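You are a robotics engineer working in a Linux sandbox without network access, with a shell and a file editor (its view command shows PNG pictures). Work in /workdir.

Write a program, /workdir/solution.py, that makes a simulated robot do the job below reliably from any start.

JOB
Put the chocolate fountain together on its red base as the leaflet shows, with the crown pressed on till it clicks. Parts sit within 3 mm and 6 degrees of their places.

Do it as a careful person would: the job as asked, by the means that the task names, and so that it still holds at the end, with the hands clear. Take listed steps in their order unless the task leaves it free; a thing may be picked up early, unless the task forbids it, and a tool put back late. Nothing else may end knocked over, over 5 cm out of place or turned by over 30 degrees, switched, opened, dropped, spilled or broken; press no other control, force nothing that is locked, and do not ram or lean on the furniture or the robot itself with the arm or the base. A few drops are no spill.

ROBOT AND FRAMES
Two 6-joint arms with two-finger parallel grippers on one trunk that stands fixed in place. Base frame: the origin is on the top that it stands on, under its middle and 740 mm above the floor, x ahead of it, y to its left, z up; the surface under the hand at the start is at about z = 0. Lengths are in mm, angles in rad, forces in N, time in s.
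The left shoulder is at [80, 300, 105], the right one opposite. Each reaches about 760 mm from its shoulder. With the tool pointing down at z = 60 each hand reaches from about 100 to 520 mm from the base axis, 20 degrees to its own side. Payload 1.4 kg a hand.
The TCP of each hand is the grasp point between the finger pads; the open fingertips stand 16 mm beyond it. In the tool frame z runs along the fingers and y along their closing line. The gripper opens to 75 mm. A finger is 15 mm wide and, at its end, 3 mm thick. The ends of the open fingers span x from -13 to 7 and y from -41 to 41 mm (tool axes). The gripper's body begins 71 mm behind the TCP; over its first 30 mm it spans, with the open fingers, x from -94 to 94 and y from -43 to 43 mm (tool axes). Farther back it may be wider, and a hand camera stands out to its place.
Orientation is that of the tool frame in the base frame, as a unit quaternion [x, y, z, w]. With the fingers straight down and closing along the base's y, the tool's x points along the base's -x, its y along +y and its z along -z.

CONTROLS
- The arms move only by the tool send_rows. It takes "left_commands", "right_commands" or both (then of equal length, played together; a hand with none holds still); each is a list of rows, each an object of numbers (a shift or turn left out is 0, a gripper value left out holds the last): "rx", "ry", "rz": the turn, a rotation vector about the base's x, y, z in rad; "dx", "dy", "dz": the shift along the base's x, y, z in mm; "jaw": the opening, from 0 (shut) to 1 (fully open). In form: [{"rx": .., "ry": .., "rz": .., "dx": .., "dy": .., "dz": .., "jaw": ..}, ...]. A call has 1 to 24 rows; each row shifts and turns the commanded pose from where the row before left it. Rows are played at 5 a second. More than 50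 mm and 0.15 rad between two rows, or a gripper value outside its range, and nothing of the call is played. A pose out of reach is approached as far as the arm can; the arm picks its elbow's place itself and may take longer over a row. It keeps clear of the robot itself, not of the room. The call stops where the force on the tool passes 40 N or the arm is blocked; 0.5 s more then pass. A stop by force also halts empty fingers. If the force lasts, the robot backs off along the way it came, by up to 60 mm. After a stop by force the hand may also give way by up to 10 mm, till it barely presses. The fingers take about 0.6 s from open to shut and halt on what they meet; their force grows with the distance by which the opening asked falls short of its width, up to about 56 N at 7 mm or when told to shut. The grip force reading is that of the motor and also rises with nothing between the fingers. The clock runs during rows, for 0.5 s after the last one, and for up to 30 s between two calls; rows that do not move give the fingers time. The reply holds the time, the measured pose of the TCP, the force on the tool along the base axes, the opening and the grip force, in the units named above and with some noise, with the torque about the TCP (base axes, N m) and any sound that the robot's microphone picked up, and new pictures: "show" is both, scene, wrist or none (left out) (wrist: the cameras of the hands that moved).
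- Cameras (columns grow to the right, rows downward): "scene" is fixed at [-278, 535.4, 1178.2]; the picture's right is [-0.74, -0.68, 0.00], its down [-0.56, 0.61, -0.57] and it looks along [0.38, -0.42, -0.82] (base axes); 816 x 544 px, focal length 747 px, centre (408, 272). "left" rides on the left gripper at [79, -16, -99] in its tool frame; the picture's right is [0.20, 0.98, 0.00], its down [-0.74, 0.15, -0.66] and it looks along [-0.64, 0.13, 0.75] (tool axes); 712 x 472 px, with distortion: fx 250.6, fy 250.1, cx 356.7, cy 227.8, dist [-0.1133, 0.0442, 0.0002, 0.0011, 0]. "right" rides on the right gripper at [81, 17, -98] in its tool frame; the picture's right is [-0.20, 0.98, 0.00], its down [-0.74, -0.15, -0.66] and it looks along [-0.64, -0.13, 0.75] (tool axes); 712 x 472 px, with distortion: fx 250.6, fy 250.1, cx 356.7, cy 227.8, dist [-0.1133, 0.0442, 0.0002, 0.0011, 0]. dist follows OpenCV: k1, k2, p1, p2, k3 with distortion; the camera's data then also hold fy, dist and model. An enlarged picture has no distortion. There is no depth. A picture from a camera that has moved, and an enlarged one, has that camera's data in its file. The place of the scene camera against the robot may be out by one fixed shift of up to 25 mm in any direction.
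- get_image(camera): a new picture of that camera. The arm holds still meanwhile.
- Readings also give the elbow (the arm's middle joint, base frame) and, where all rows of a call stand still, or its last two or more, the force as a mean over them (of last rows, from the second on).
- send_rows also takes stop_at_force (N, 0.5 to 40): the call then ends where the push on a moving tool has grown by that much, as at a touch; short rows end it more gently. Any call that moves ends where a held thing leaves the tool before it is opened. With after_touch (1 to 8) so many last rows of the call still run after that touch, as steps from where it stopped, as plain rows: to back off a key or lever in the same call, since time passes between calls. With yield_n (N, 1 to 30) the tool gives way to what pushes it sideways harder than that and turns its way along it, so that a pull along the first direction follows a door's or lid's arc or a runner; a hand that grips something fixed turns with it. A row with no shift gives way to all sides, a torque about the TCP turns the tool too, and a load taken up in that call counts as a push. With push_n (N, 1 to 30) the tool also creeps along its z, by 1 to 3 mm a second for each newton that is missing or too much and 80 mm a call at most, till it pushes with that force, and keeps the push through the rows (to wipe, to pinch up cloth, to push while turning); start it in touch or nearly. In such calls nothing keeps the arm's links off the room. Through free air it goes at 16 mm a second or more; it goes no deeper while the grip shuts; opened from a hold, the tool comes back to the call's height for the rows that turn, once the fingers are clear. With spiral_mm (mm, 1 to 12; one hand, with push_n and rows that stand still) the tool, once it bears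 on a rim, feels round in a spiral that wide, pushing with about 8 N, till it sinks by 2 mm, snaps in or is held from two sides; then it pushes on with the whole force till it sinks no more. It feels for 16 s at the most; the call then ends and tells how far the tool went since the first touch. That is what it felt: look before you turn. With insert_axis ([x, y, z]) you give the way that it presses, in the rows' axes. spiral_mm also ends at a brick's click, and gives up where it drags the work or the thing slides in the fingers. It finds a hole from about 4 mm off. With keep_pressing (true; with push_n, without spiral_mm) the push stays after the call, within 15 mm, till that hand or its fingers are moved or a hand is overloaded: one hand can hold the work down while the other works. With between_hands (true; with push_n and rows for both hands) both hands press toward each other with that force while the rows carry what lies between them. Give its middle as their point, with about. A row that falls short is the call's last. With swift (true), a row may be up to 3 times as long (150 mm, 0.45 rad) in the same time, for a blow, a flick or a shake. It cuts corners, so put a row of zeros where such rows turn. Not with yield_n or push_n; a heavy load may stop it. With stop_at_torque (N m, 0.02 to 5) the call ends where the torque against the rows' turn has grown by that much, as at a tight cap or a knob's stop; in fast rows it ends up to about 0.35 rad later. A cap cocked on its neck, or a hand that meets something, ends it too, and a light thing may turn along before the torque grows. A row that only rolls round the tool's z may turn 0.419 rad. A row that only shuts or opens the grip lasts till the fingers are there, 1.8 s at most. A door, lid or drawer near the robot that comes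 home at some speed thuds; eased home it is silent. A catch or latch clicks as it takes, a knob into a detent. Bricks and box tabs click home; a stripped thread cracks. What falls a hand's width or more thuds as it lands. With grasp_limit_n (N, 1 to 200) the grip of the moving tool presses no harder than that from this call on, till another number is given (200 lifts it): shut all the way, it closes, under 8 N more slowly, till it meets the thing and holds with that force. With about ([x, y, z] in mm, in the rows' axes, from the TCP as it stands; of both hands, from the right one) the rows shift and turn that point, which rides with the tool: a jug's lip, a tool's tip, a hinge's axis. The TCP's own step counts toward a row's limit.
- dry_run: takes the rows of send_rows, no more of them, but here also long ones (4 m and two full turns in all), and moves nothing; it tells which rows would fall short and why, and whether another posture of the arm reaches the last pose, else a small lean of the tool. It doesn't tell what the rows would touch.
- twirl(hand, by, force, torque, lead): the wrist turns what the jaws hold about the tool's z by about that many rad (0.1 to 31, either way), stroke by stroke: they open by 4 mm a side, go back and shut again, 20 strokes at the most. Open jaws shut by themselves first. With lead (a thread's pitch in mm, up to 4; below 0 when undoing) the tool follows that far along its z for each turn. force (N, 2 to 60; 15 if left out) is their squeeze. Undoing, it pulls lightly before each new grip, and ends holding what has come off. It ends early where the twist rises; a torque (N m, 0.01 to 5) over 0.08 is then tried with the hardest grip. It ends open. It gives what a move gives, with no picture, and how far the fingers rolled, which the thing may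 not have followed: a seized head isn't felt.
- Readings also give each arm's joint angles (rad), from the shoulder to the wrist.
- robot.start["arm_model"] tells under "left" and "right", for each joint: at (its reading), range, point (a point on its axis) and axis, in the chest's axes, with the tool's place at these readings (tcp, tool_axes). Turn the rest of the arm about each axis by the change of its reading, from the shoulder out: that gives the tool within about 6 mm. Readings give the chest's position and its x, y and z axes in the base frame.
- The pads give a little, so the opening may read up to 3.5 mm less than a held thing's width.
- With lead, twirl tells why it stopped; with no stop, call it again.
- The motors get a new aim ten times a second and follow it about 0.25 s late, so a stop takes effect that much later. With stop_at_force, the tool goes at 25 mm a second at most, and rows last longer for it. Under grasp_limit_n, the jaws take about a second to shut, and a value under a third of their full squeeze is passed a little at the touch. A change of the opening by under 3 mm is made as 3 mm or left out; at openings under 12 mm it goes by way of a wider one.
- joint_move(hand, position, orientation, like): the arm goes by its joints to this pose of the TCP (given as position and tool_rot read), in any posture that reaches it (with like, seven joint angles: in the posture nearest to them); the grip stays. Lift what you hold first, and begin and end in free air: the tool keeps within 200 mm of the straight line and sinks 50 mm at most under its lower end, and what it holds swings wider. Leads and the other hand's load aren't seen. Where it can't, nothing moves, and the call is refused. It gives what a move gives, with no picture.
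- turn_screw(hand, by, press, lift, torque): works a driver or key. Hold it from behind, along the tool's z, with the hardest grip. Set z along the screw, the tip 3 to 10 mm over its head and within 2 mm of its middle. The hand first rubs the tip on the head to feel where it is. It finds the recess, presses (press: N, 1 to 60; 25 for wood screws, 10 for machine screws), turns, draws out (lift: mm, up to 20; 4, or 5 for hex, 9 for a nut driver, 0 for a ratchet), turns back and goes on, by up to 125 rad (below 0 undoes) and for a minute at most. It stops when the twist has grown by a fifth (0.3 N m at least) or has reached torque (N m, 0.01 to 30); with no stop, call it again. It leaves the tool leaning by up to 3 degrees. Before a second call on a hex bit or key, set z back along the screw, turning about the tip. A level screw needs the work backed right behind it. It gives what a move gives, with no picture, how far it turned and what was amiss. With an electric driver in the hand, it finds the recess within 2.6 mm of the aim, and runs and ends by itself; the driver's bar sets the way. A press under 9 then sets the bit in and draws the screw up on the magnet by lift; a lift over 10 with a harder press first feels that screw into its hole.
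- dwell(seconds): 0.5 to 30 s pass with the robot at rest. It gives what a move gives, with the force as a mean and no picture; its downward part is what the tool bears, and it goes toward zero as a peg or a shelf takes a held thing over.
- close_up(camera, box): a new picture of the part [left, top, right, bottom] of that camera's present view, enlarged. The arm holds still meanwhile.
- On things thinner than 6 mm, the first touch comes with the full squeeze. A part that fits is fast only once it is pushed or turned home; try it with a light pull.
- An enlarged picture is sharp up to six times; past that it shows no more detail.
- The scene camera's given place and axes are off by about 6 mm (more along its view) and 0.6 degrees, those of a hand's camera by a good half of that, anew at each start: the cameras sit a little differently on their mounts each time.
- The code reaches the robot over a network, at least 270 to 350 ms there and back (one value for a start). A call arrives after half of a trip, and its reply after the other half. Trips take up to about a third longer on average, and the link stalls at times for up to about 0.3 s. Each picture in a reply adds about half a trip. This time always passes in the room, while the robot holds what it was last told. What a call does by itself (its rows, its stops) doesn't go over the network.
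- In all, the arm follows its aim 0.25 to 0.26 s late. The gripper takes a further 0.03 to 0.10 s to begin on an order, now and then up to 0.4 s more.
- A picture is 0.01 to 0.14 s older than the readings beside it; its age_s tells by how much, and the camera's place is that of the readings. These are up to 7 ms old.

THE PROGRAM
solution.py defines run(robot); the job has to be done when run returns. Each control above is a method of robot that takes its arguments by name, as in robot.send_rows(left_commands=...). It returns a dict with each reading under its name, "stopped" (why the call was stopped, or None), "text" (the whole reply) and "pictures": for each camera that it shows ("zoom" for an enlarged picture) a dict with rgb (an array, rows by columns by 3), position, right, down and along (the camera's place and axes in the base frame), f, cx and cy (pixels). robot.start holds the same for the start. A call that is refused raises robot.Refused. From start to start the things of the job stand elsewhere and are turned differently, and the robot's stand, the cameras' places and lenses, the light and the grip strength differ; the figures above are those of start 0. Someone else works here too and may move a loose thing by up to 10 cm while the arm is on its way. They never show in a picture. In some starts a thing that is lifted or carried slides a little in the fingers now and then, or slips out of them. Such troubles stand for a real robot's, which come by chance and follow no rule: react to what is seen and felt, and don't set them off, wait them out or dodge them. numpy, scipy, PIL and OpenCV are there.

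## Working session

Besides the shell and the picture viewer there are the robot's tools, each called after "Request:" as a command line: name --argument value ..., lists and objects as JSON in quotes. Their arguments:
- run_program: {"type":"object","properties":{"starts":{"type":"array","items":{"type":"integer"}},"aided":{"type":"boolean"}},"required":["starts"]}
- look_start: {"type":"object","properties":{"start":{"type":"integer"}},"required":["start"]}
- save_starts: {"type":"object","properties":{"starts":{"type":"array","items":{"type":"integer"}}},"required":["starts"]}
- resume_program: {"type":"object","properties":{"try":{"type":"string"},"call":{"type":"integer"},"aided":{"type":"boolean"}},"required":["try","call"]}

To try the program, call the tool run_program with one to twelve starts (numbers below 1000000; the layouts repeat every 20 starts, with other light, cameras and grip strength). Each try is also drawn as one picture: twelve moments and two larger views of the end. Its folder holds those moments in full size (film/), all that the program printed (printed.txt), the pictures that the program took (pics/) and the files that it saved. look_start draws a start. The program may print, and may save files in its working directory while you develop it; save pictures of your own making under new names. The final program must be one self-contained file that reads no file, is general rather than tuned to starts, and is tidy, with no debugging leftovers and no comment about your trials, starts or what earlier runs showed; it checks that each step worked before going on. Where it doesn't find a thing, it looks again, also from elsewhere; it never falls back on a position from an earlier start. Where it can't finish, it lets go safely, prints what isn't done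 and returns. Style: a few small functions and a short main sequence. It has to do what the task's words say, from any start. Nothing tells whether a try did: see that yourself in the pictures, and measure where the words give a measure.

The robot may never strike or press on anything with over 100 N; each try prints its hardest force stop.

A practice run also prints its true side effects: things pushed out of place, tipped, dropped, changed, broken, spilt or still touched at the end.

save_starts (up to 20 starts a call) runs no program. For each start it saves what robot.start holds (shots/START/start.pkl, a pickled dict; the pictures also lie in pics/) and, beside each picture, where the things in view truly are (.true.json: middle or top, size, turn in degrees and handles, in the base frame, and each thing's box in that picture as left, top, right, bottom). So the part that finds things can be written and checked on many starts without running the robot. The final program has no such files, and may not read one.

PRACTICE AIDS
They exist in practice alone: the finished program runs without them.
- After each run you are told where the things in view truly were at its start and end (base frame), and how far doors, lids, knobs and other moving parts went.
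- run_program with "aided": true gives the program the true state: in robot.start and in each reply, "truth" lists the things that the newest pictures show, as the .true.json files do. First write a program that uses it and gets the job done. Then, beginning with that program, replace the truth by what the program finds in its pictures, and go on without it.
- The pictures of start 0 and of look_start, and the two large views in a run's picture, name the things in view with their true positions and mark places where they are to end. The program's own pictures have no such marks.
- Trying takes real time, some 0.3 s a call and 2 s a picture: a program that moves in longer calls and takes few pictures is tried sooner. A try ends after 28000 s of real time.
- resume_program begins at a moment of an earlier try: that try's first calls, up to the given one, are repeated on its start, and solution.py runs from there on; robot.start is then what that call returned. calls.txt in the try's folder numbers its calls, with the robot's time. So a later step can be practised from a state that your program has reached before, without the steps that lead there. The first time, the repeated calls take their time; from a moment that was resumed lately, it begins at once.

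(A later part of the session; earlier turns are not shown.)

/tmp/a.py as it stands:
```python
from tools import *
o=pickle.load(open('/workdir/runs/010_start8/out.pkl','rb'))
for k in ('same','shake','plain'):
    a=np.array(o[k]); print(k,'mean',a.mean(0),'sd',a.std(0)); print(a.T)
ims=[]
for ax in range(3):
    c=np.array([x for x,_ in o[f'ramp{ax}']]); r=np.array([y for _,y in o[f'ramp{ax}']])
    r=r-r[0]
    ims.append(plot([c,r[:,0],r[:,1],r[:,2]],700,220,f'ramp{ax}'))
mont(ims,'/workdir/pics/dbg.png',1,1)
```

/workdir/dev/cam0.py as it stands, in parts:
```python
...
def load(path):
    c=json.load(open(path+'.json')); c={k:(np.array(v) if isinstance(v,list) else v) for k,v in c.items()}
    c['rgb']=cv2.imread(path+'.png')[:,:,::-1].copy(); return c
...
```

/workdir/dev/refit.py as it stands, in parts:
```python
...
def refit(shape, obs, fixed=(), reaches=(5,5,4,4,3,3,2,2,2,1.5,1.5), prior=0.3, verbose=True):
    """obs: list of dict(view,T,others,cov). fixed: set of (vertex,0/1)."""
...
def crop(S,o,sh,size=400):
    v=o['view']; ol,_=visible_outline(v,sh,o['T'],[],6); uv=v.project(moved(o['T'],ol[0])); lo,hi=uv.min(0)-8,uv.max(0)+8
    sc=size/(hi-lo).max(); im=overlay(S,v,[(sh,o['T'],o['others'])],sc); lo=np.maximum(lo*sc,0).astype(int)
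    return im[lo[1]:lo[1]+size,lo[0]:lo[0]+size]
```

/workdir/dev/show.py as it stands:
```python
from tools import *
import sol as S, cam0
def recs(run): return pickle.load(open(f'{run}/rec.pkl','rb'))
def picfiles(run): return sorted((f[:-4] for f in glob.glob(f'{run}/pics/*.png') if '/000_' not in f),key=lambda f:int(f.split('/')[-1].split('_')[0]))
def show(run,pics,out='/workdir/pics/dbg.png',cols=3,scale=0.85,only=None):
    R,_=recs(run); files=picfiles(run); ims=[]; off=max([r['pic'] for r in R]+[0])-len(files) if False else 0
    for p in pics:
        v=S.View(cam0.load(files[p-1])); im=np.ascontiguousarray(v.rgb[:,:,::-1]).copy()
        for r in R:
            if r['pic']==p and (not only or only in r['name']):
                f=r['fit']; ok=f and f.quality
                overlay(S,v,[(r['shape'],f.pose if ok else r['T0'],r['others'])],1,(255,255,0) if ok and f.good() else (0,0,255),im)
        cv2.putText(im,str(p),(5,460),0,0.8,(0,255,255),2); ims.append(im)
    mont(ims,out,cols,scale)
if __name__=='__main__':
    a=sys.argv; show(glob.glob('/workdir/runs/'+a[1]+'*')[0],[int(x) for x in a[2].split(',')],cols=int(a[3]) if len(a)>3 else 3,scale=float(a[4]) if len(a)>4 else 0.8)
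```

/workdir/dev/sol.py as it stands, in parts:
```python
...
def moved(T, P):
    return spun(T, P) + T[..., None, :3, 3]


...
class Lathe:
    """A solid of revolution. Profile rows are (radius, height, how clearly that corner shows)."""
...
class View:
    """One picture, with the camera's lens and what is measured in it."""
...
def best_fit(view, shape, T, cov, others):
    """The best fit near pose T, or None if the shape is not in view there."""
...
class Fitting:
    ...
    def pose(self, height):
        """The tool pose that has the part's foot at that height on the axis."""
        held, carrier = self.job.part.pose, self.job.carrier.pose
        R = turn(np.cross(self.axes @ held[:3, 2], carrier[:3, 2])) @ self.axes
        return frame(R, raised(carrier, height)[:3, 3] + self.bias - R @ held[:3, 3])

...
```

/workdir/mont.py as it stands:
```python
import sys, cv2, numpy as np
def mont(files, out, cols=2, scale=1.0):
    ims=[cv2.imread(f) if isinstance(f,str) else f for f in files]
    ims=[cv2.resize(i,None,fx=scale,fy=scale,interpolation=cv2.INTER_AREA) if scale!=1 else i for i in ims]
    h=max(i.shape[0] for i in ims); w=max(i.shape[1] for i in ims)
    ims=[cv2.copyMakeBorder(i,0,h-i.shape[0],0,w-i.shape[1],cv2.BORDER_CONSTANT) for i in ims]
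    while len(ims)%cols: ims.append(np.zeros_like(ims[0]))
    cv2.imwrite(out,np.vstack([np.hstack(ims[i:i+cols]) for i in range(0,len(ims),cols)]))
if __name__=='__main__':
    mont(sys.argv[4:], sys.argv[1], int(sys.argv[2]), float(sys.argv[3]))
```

View /workdir/pics/dbg.png

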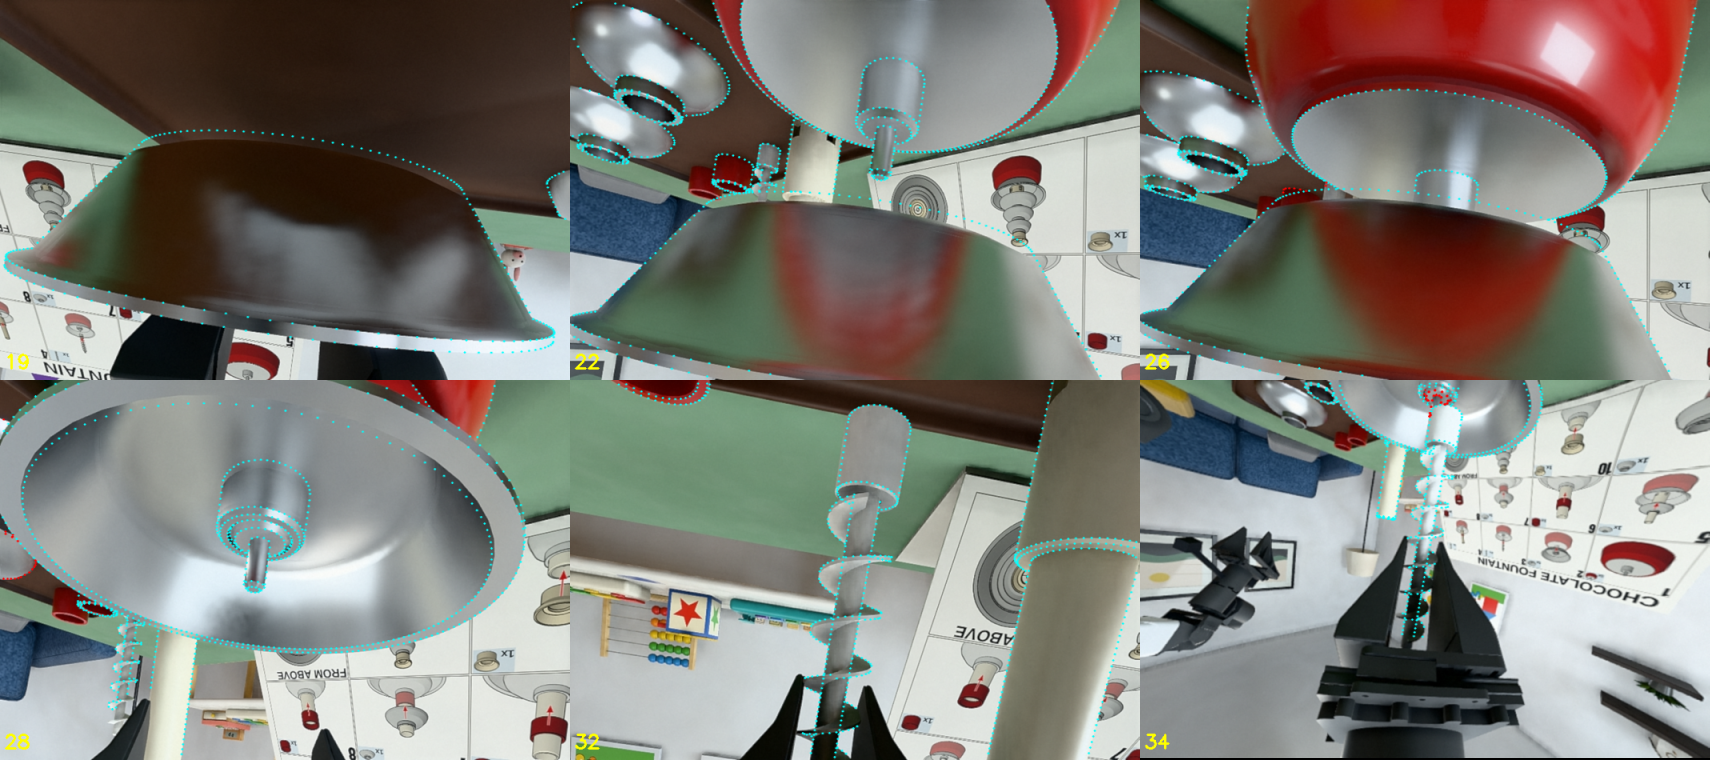

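```bash
cd /workdir/dev; python3 - < /tmp/a.py
```

```text
same mean [-0.92  0.87 -1.51] sd [0.54 0.65 0.7 ]
[[-0.08 -0.35 -0.37 -0.26 -1.82 -1.34 -1.67 -1.53 -1.32 -0.67 -1.07 -0.95 -0.88 -0.54]
 [ 0.02  0.71  0.44  1.06  1.25 -0.3   0.67  0.2   1.77  1.1   0.35  1.51  1.55  1.8 ]
 [-1.04 -1.26 -1.8  -0.14 -1.65 -2.68 -2.77 -1.35 -1.96 -0.82 -2.04 -1.56 -1.18 -0.81]]
shake mean [-1.83  1.18 -1.21] sd [0.71 0.56 0.71]
[[-2.19 -0.69 -2.09 -1.53 -2.17 -3.05 -0.44 -1.47 -1.99 -2.23 -1.88 -1.05 -2.12 -2.73]
 [ 1.64  2.38  1.54  1.2   1.64  0.76  0.84  1.09  0.4   0.98  0.28  0.8   1.89  1.07]
 [-1.66 -0.86 -0.16 -2.36 -1.73 -2.14 -0.04 -1.74 -1.13 -1.18 -1.42 -0.14 -0.79 -1.61]]
plain mean [-2.13  1.72 -0.94] sd [0.51 0.33 0.96]
[[-1.9  -2.12 -1.77 -1.86 -2.76 -1.71 -2.15 -1.24 -1.63 -3.34 -2.08 -2.28 -2.62 -2.3 ]
 [ 1.97  2.05  1.89  1.23  1.92  2.03  2.13  1.84  1.92  1.19  1.34  1.71  1.71  1.17]
 [-1.38  0.21 -1.17 -2.03 -1.66 -3.09  0.33  0.68 -0.92 -1.3  -0.52 -0.26 -0.98 -1.03]]
```

View /workdir/pics/dbg.png

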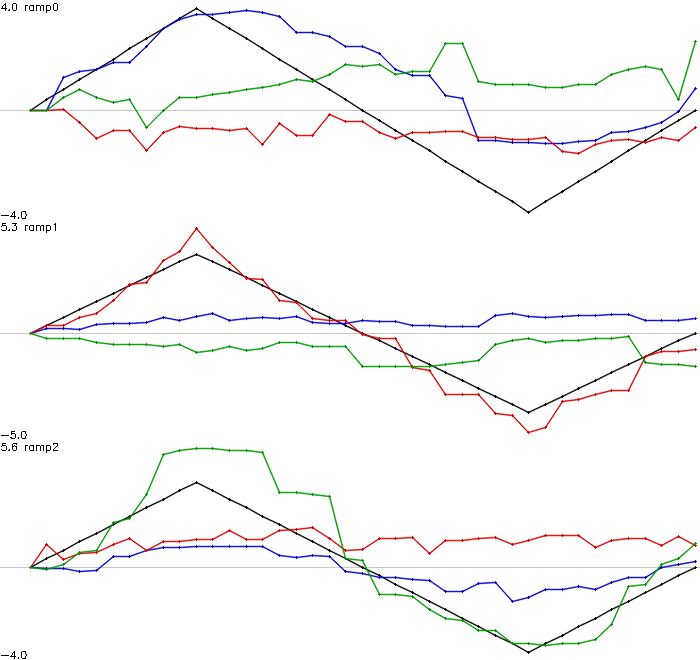

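```bash
cd /workdir/dev; python3 - <<'E'
from tools import *
import show
R,C=show.recs('/workdir/runs/009_start8')
for c in C:
    t=c[3].get('truth')
    if t and c[0]>60 and c[0]<100:
        print(c[0],c[1],type(t)); print(json.dumps(t)[:1200]); break
print([(r['pic'],r['call'],r['held'],round(r['fit'].quality,2) if r['fit'] else None) for r in R if r['name']=='basin'])
E
```

```text
61 send_rows <class 'list'>
[{"name": "red fountain base", "centre": [290.0, 100.0, 54.0], "size": [150.0, 150.0, 108.0], "yaw": -90.0, "tilt": 0, "foot_top_z": [0.0, 108.0]}, {"name": "steel fountain basin", "centre": [290.0, 99.0, 153.0], "size": [168.0, 168.0, 38.0], "yaw": 146.0, "tilt": 0, "foot_top_z": [134.0, 172.0]}, {"name": "white spiral auger", "centre": [375.0, -140.0, 88.0], "size": [23.0, 23.0, 165.0], "yaw": 180.0, "tilt": 0, "foot_top_z": [5.0, 170.0]}, {"name": "cream fountain tower", "centre": [375.0, -63.0, 100.0], "size": [43.0, 43.0, 190.0], "yaw": -180.0, "tilt": 0, "foot_top_z": [5.0, 195.0]}, {"name": "large steel tier", "centre": [260.0, -253.0, 22.0], "size": [116.0, 116.0, 34.0], "yaw": -180.0, "tilt": 0, "foot_top_z": [5.0, 39.0]}, {"name": "red spacer sleeve", "centre": [375.0, -215.0, 20.0], "size": [41.0, 41.0, 30.0], "yaw": -180.0, "tilt": 0, "foot_top_z": [5.0, 35.0]}, {"name": "middle steel tier", "centre": [258.0, -100.0, 22.0], "size": [96.0, 96.0, 34.0], "yaw": -180.0, "tilt": 0, "foot_top_z": [5.0, 39.0]}, {"name": "red spacer sleeve", "centre": [375.0, -288.0, 20.0], "size": [41.0, 41.0, 30.0], "yaw": 180.0, "tilt": 0, "foot_top_z": [5.0, 35.0]}, {"name": "small steel ti
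[(3, 9, False, np.float64(0.6)), (3, 9, False, np.float64(0.15)), (3, 9, False, np.float64(0.16)), (3, 9, False, np.float64(0.14)), (4, 10, False, np.float64(0.52)), (4, 10, False, np.float64(0.52)), (8, 15, False, np.float64(0.6)), (16, 29, False, np.float64(0.41)), (17, 32, False, np.float64(0.36)), (18, 35, False, np.float64(0.4)), (19, 47, True, np.float64(0.44)), (20, 49, True, np.float64(0.42)), (21, 50, True, np.float64(0.44)), (22, 57, True, np.float64(0.37)), (23, 60, True, np.float64(0.37)), (24, 76, True, np.float64(0.36)), (25, 83, True, np.float64(0.36)), (26, 90, True, np.float64(0.37)), (27, 110, False, np.float64(0.4)), (28, 111, False, np.float64(0.37)), (29, 116, False, np.float64(0.53)), (33, 138, False, np.float64(0.39)), (34, 139, False, np.float64(0.38))]
```

```bash
cd /workdir/dev; cat > rf.py <<'E'
from tools import *
import sol as S, cam0, show
from refit import *
def gather(runs,name,pics=None,minq=0.3,held=None,most=24,minscale=1.5):
    obs=[]
    for run in runs:
        R,C=show.recs(run); files=show.picfiles(run); off=0; seen=set()
        for r in R[::-1]:
            f=r['fit']
            if name in r['name'] and f and f.quality>minq and (pics is None or r['pic'] in pics) and (held is None or held==r['held']) and (r['pic'],r['name']) not in seen:
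                seen.add((r['pic'],r['name'])); obs.append(dict(file=files[r['pic']-1],T=f.pose.copy(),others=r['others'],cov=r['cov']*4+np.diag([1,1,1,1e-4,1e-4,1e-4]),pic=r['pic'],shape=r['shape'],sup=f.support))
    for o in obs:
        j=json.load(open(o['file']+'.json')); o['px']=j['f']/np.linalg.norm(S.moved(o['T'],o['shape'].middle[None]))
    obs=[o for o in obs if o['px']>minscale and o['sup']>25]
    obs=[obs[int(i)] for i in np.unique(np.linspace(0,len(obs)-1,most).astype(int))]
    for o in obs: o['view']=S.View(cam0.load(o['file'])); o['scale']=max(1,np.hypot(0.6,0.15*o['px'])*1.5)
    return obs
def sheet(obs,sh,n=6,size=560,cols=3):
    ims=[]
    for o in [obs[int(i)] for i in np.unique(np.linspace(0,len(obs)-1,n).astype(int))]:
        c=crop(S,o,sh,size); im=np.zeros((int(size*0.75),size,3),np.uint8); c=c[:im.shape[0]]; im[:c.shape[0],:c.shape[1]]=c; cv2.putText(im,str(o['pic']),(5,20),0,0.6,(0,255,255),2); ims.append(im)
    mont(ims,'/workdir/pics/dbg.png',cols,1)
E
python3 - <<'E'
from rf import *
obs=gather(['/workdir/runs/009_start8'],'basin',minscale=1.0)
print([(o['pic'],round(o['px'],1)) for o in obs])
sh=Lathe("pale", [(12.3, 0, 0), (52, 0, 0),(56,1.5,0),(59,5,0),(68,18,0), (79, 35, 0), (84, 36, 1), (84, 38, 1), (75, 38, 1),
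                       (56, 5, 0), (50, 2, 0), (16.7, 2, 0.3), (16.7, 17.8, 0.5), (15.3, 19.5, 0.5),
                       (12.3, 19.5, 1), (12.3, 0, 0)])
sh=refit(sh,obs,fixed={(6,0),(7,0),(0,0),(15,0)},reaches=(8,8,6,6,5,5,4,4,3,3,2,2,2,2))
sheet([o for o in obs if o['pic'] in (4,17,19,22,26,28)],sh)
E
```

```text
[(34, np.float64(1.1)), (33, np.float64(2.2)), (28, np.float64(2.8)), (27, np.float64(1.5)), (26, np.float64(3.2)), (25, np.float64(3.2)), (24, np.float64(3.3)), (23, np.float64(3.3)), (22, np.float64(3.3)), (21, np.float64(1.9)), (20, np.float64(3.2)), (19, np.float64(3.2)), (18, np.float64(3.2)), (17, np.float64(3.1)), (16, np.float64(1.4)), (4, np.float64(2.1))]
q [0.45 0.46 0.44 0.45 0.65 0.64 0.65 0.64 0.65 0.57 0.63 0.69 0.62 0.39 0.45 0.53]
[(12.3, 0.0, 0.0), (52.6, 0.0, 0.0), (59.5, 3.2, 0.0), (59.0, 4.9, 0.0), (62.7, 6.5, 0.0), (79.1, 34.0, 0.0), (84.0, 36.0, 1.0), (84.0, 38.0, 1.0), (76.5, 38.0, 1.0), (56.0, 5.0, 0.0), (50.0, 4.4, 0.0), (16.8, 4.4, 0.3), (16.8, 17.9, 0.5), (15.3, 19.3, 0.5), (12.3, 19.3, 1.0), (12.3, -0.0, 0.0)]
```

View /workdir/pics/dbg.png

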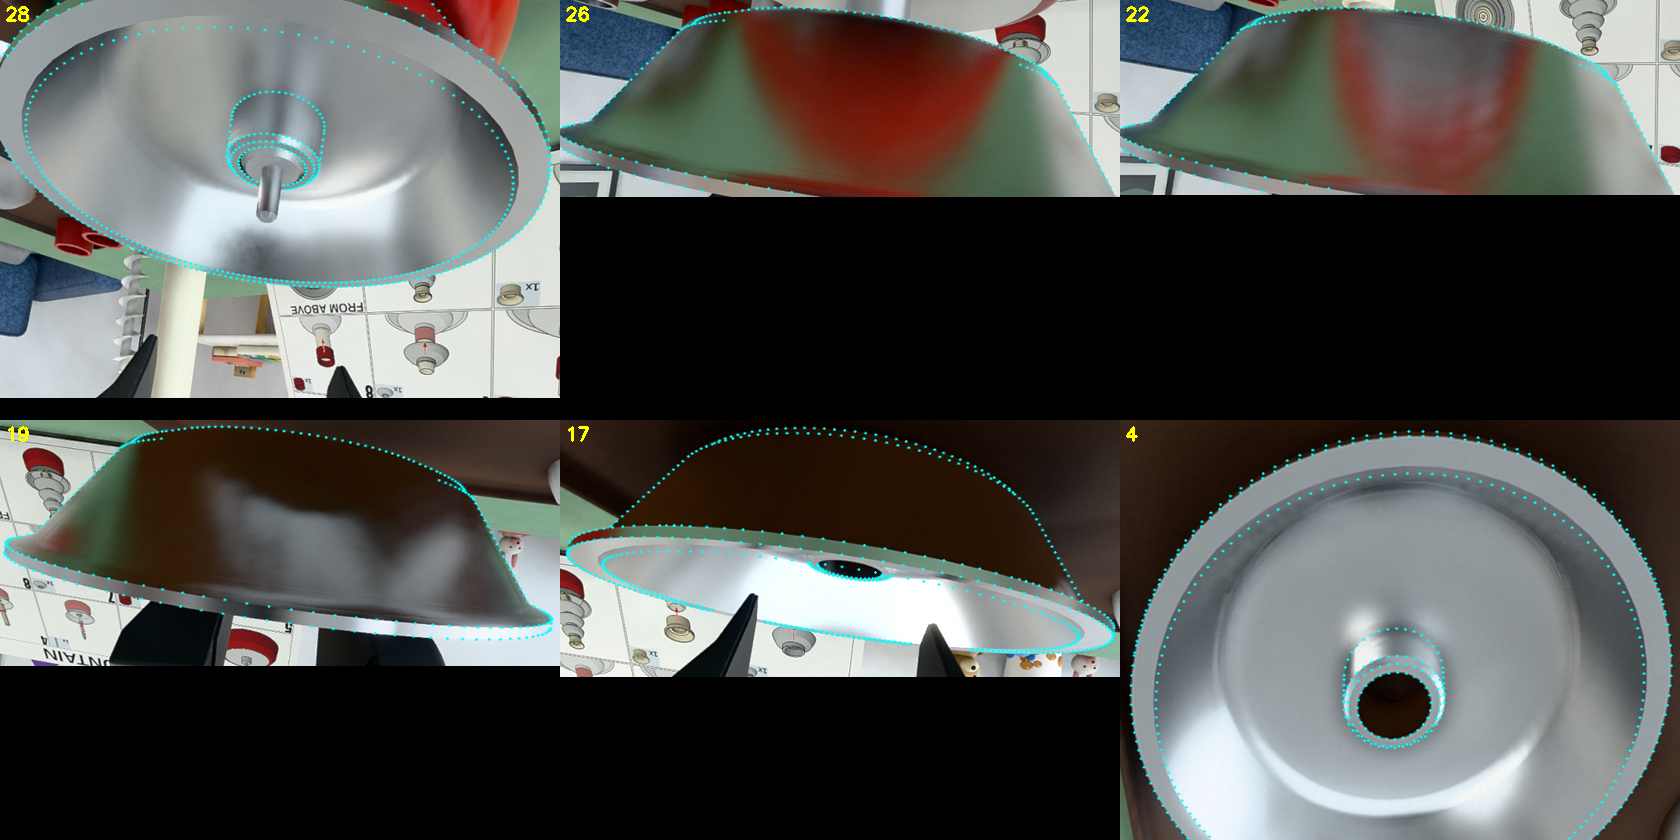

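```bash
cd /workdir/dev; python3 - <<'E'
from rf import *
obs=gather(['/workdir/runs/009_start8'],'basin',minscale=1.0)
for ri in (77,79):
  sh=Lathe("pale", [(12.3, 0, 0), (52.6, 0, 0),(59,3,0),(62.5,6.5,0), (79, 34, 0), (84, 36, 1), (84, 38, 1), (ri, 38, 1),
                       (56, 5, 0), (50, 2, 0), (16.7, 2, 0.3), (16.7, 17.8, 0.5), (15.3, 19.5, 0.5),
                       (12.3, 19.5, 1), (12.3, 0, 0)])
  for o in obs:
    f=best_fit(o['view'],sh,o['T'],o['cov'],o['others']); o['T']=f.pose
  sh=refit(sh,obs,fixed={(5,0),(6,0),(0,0),(14,0)},reaches=(4,4,3,3,2,2,2,2))
ims=[crop(S,o,sh,900)[:600] for o in obs if o['pic'] in (4,28,17,20)]
mont(ims,'/workdir/pics/dbg.png',2,1)
E
```

```text
q [0.43 0.45 0.42 0.44 0.78 0.77 0.77 0.75 0.75 0.63 0.72 0.76 0.71 0.47 0.43 0.52]
[(12.3, 0.0, 0.0), (52.5, 0.0, 0.0), (60.9, 4.0, 0.0), (61.5, 4.4, 0.0), (79.2, 34.1, 0.0), (84.0, 35.9, 1.0), (84.0, 38.0, 1.0), (76.8, 38.0, 1.0), (56.0, 5.0, 0.0), (50.0, 1.9, 0.0), (16.8, 1.9, 0.3), (16.8, 18.1, 0.5), (15.3, 19.6, 0.5), (12.3, 19.6, 1.0), (12.3, -0.0, 0.0)]
q [0.31 0.35 0.44 0.38 0.78 0.77 0.78 0.76 0.77 0.63 0.72 0.76 0.7  0.54 0.38 0.44]
[(12.3, 0.0, 0.0), (52.5, 0.0, 0.0), (61.1, 4.0, 0.0), (61.5, 4.4, 0.0), (79.1, 34.1, 0.0), (84.0, 36.0, 1.0), (84.0, 38.0, 1.0), (78.0, 38.0, 1.0), (56.0, 5.0, 0.0), (50.0, 1.8, 0.0), (16.8, 1.8, 0.3), (16.8, 17.8, 0.5), (15.2, 19.1, 0.5), (12.3, 19.1, 1.0), (12.3, 0.0, 0.0)]
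```

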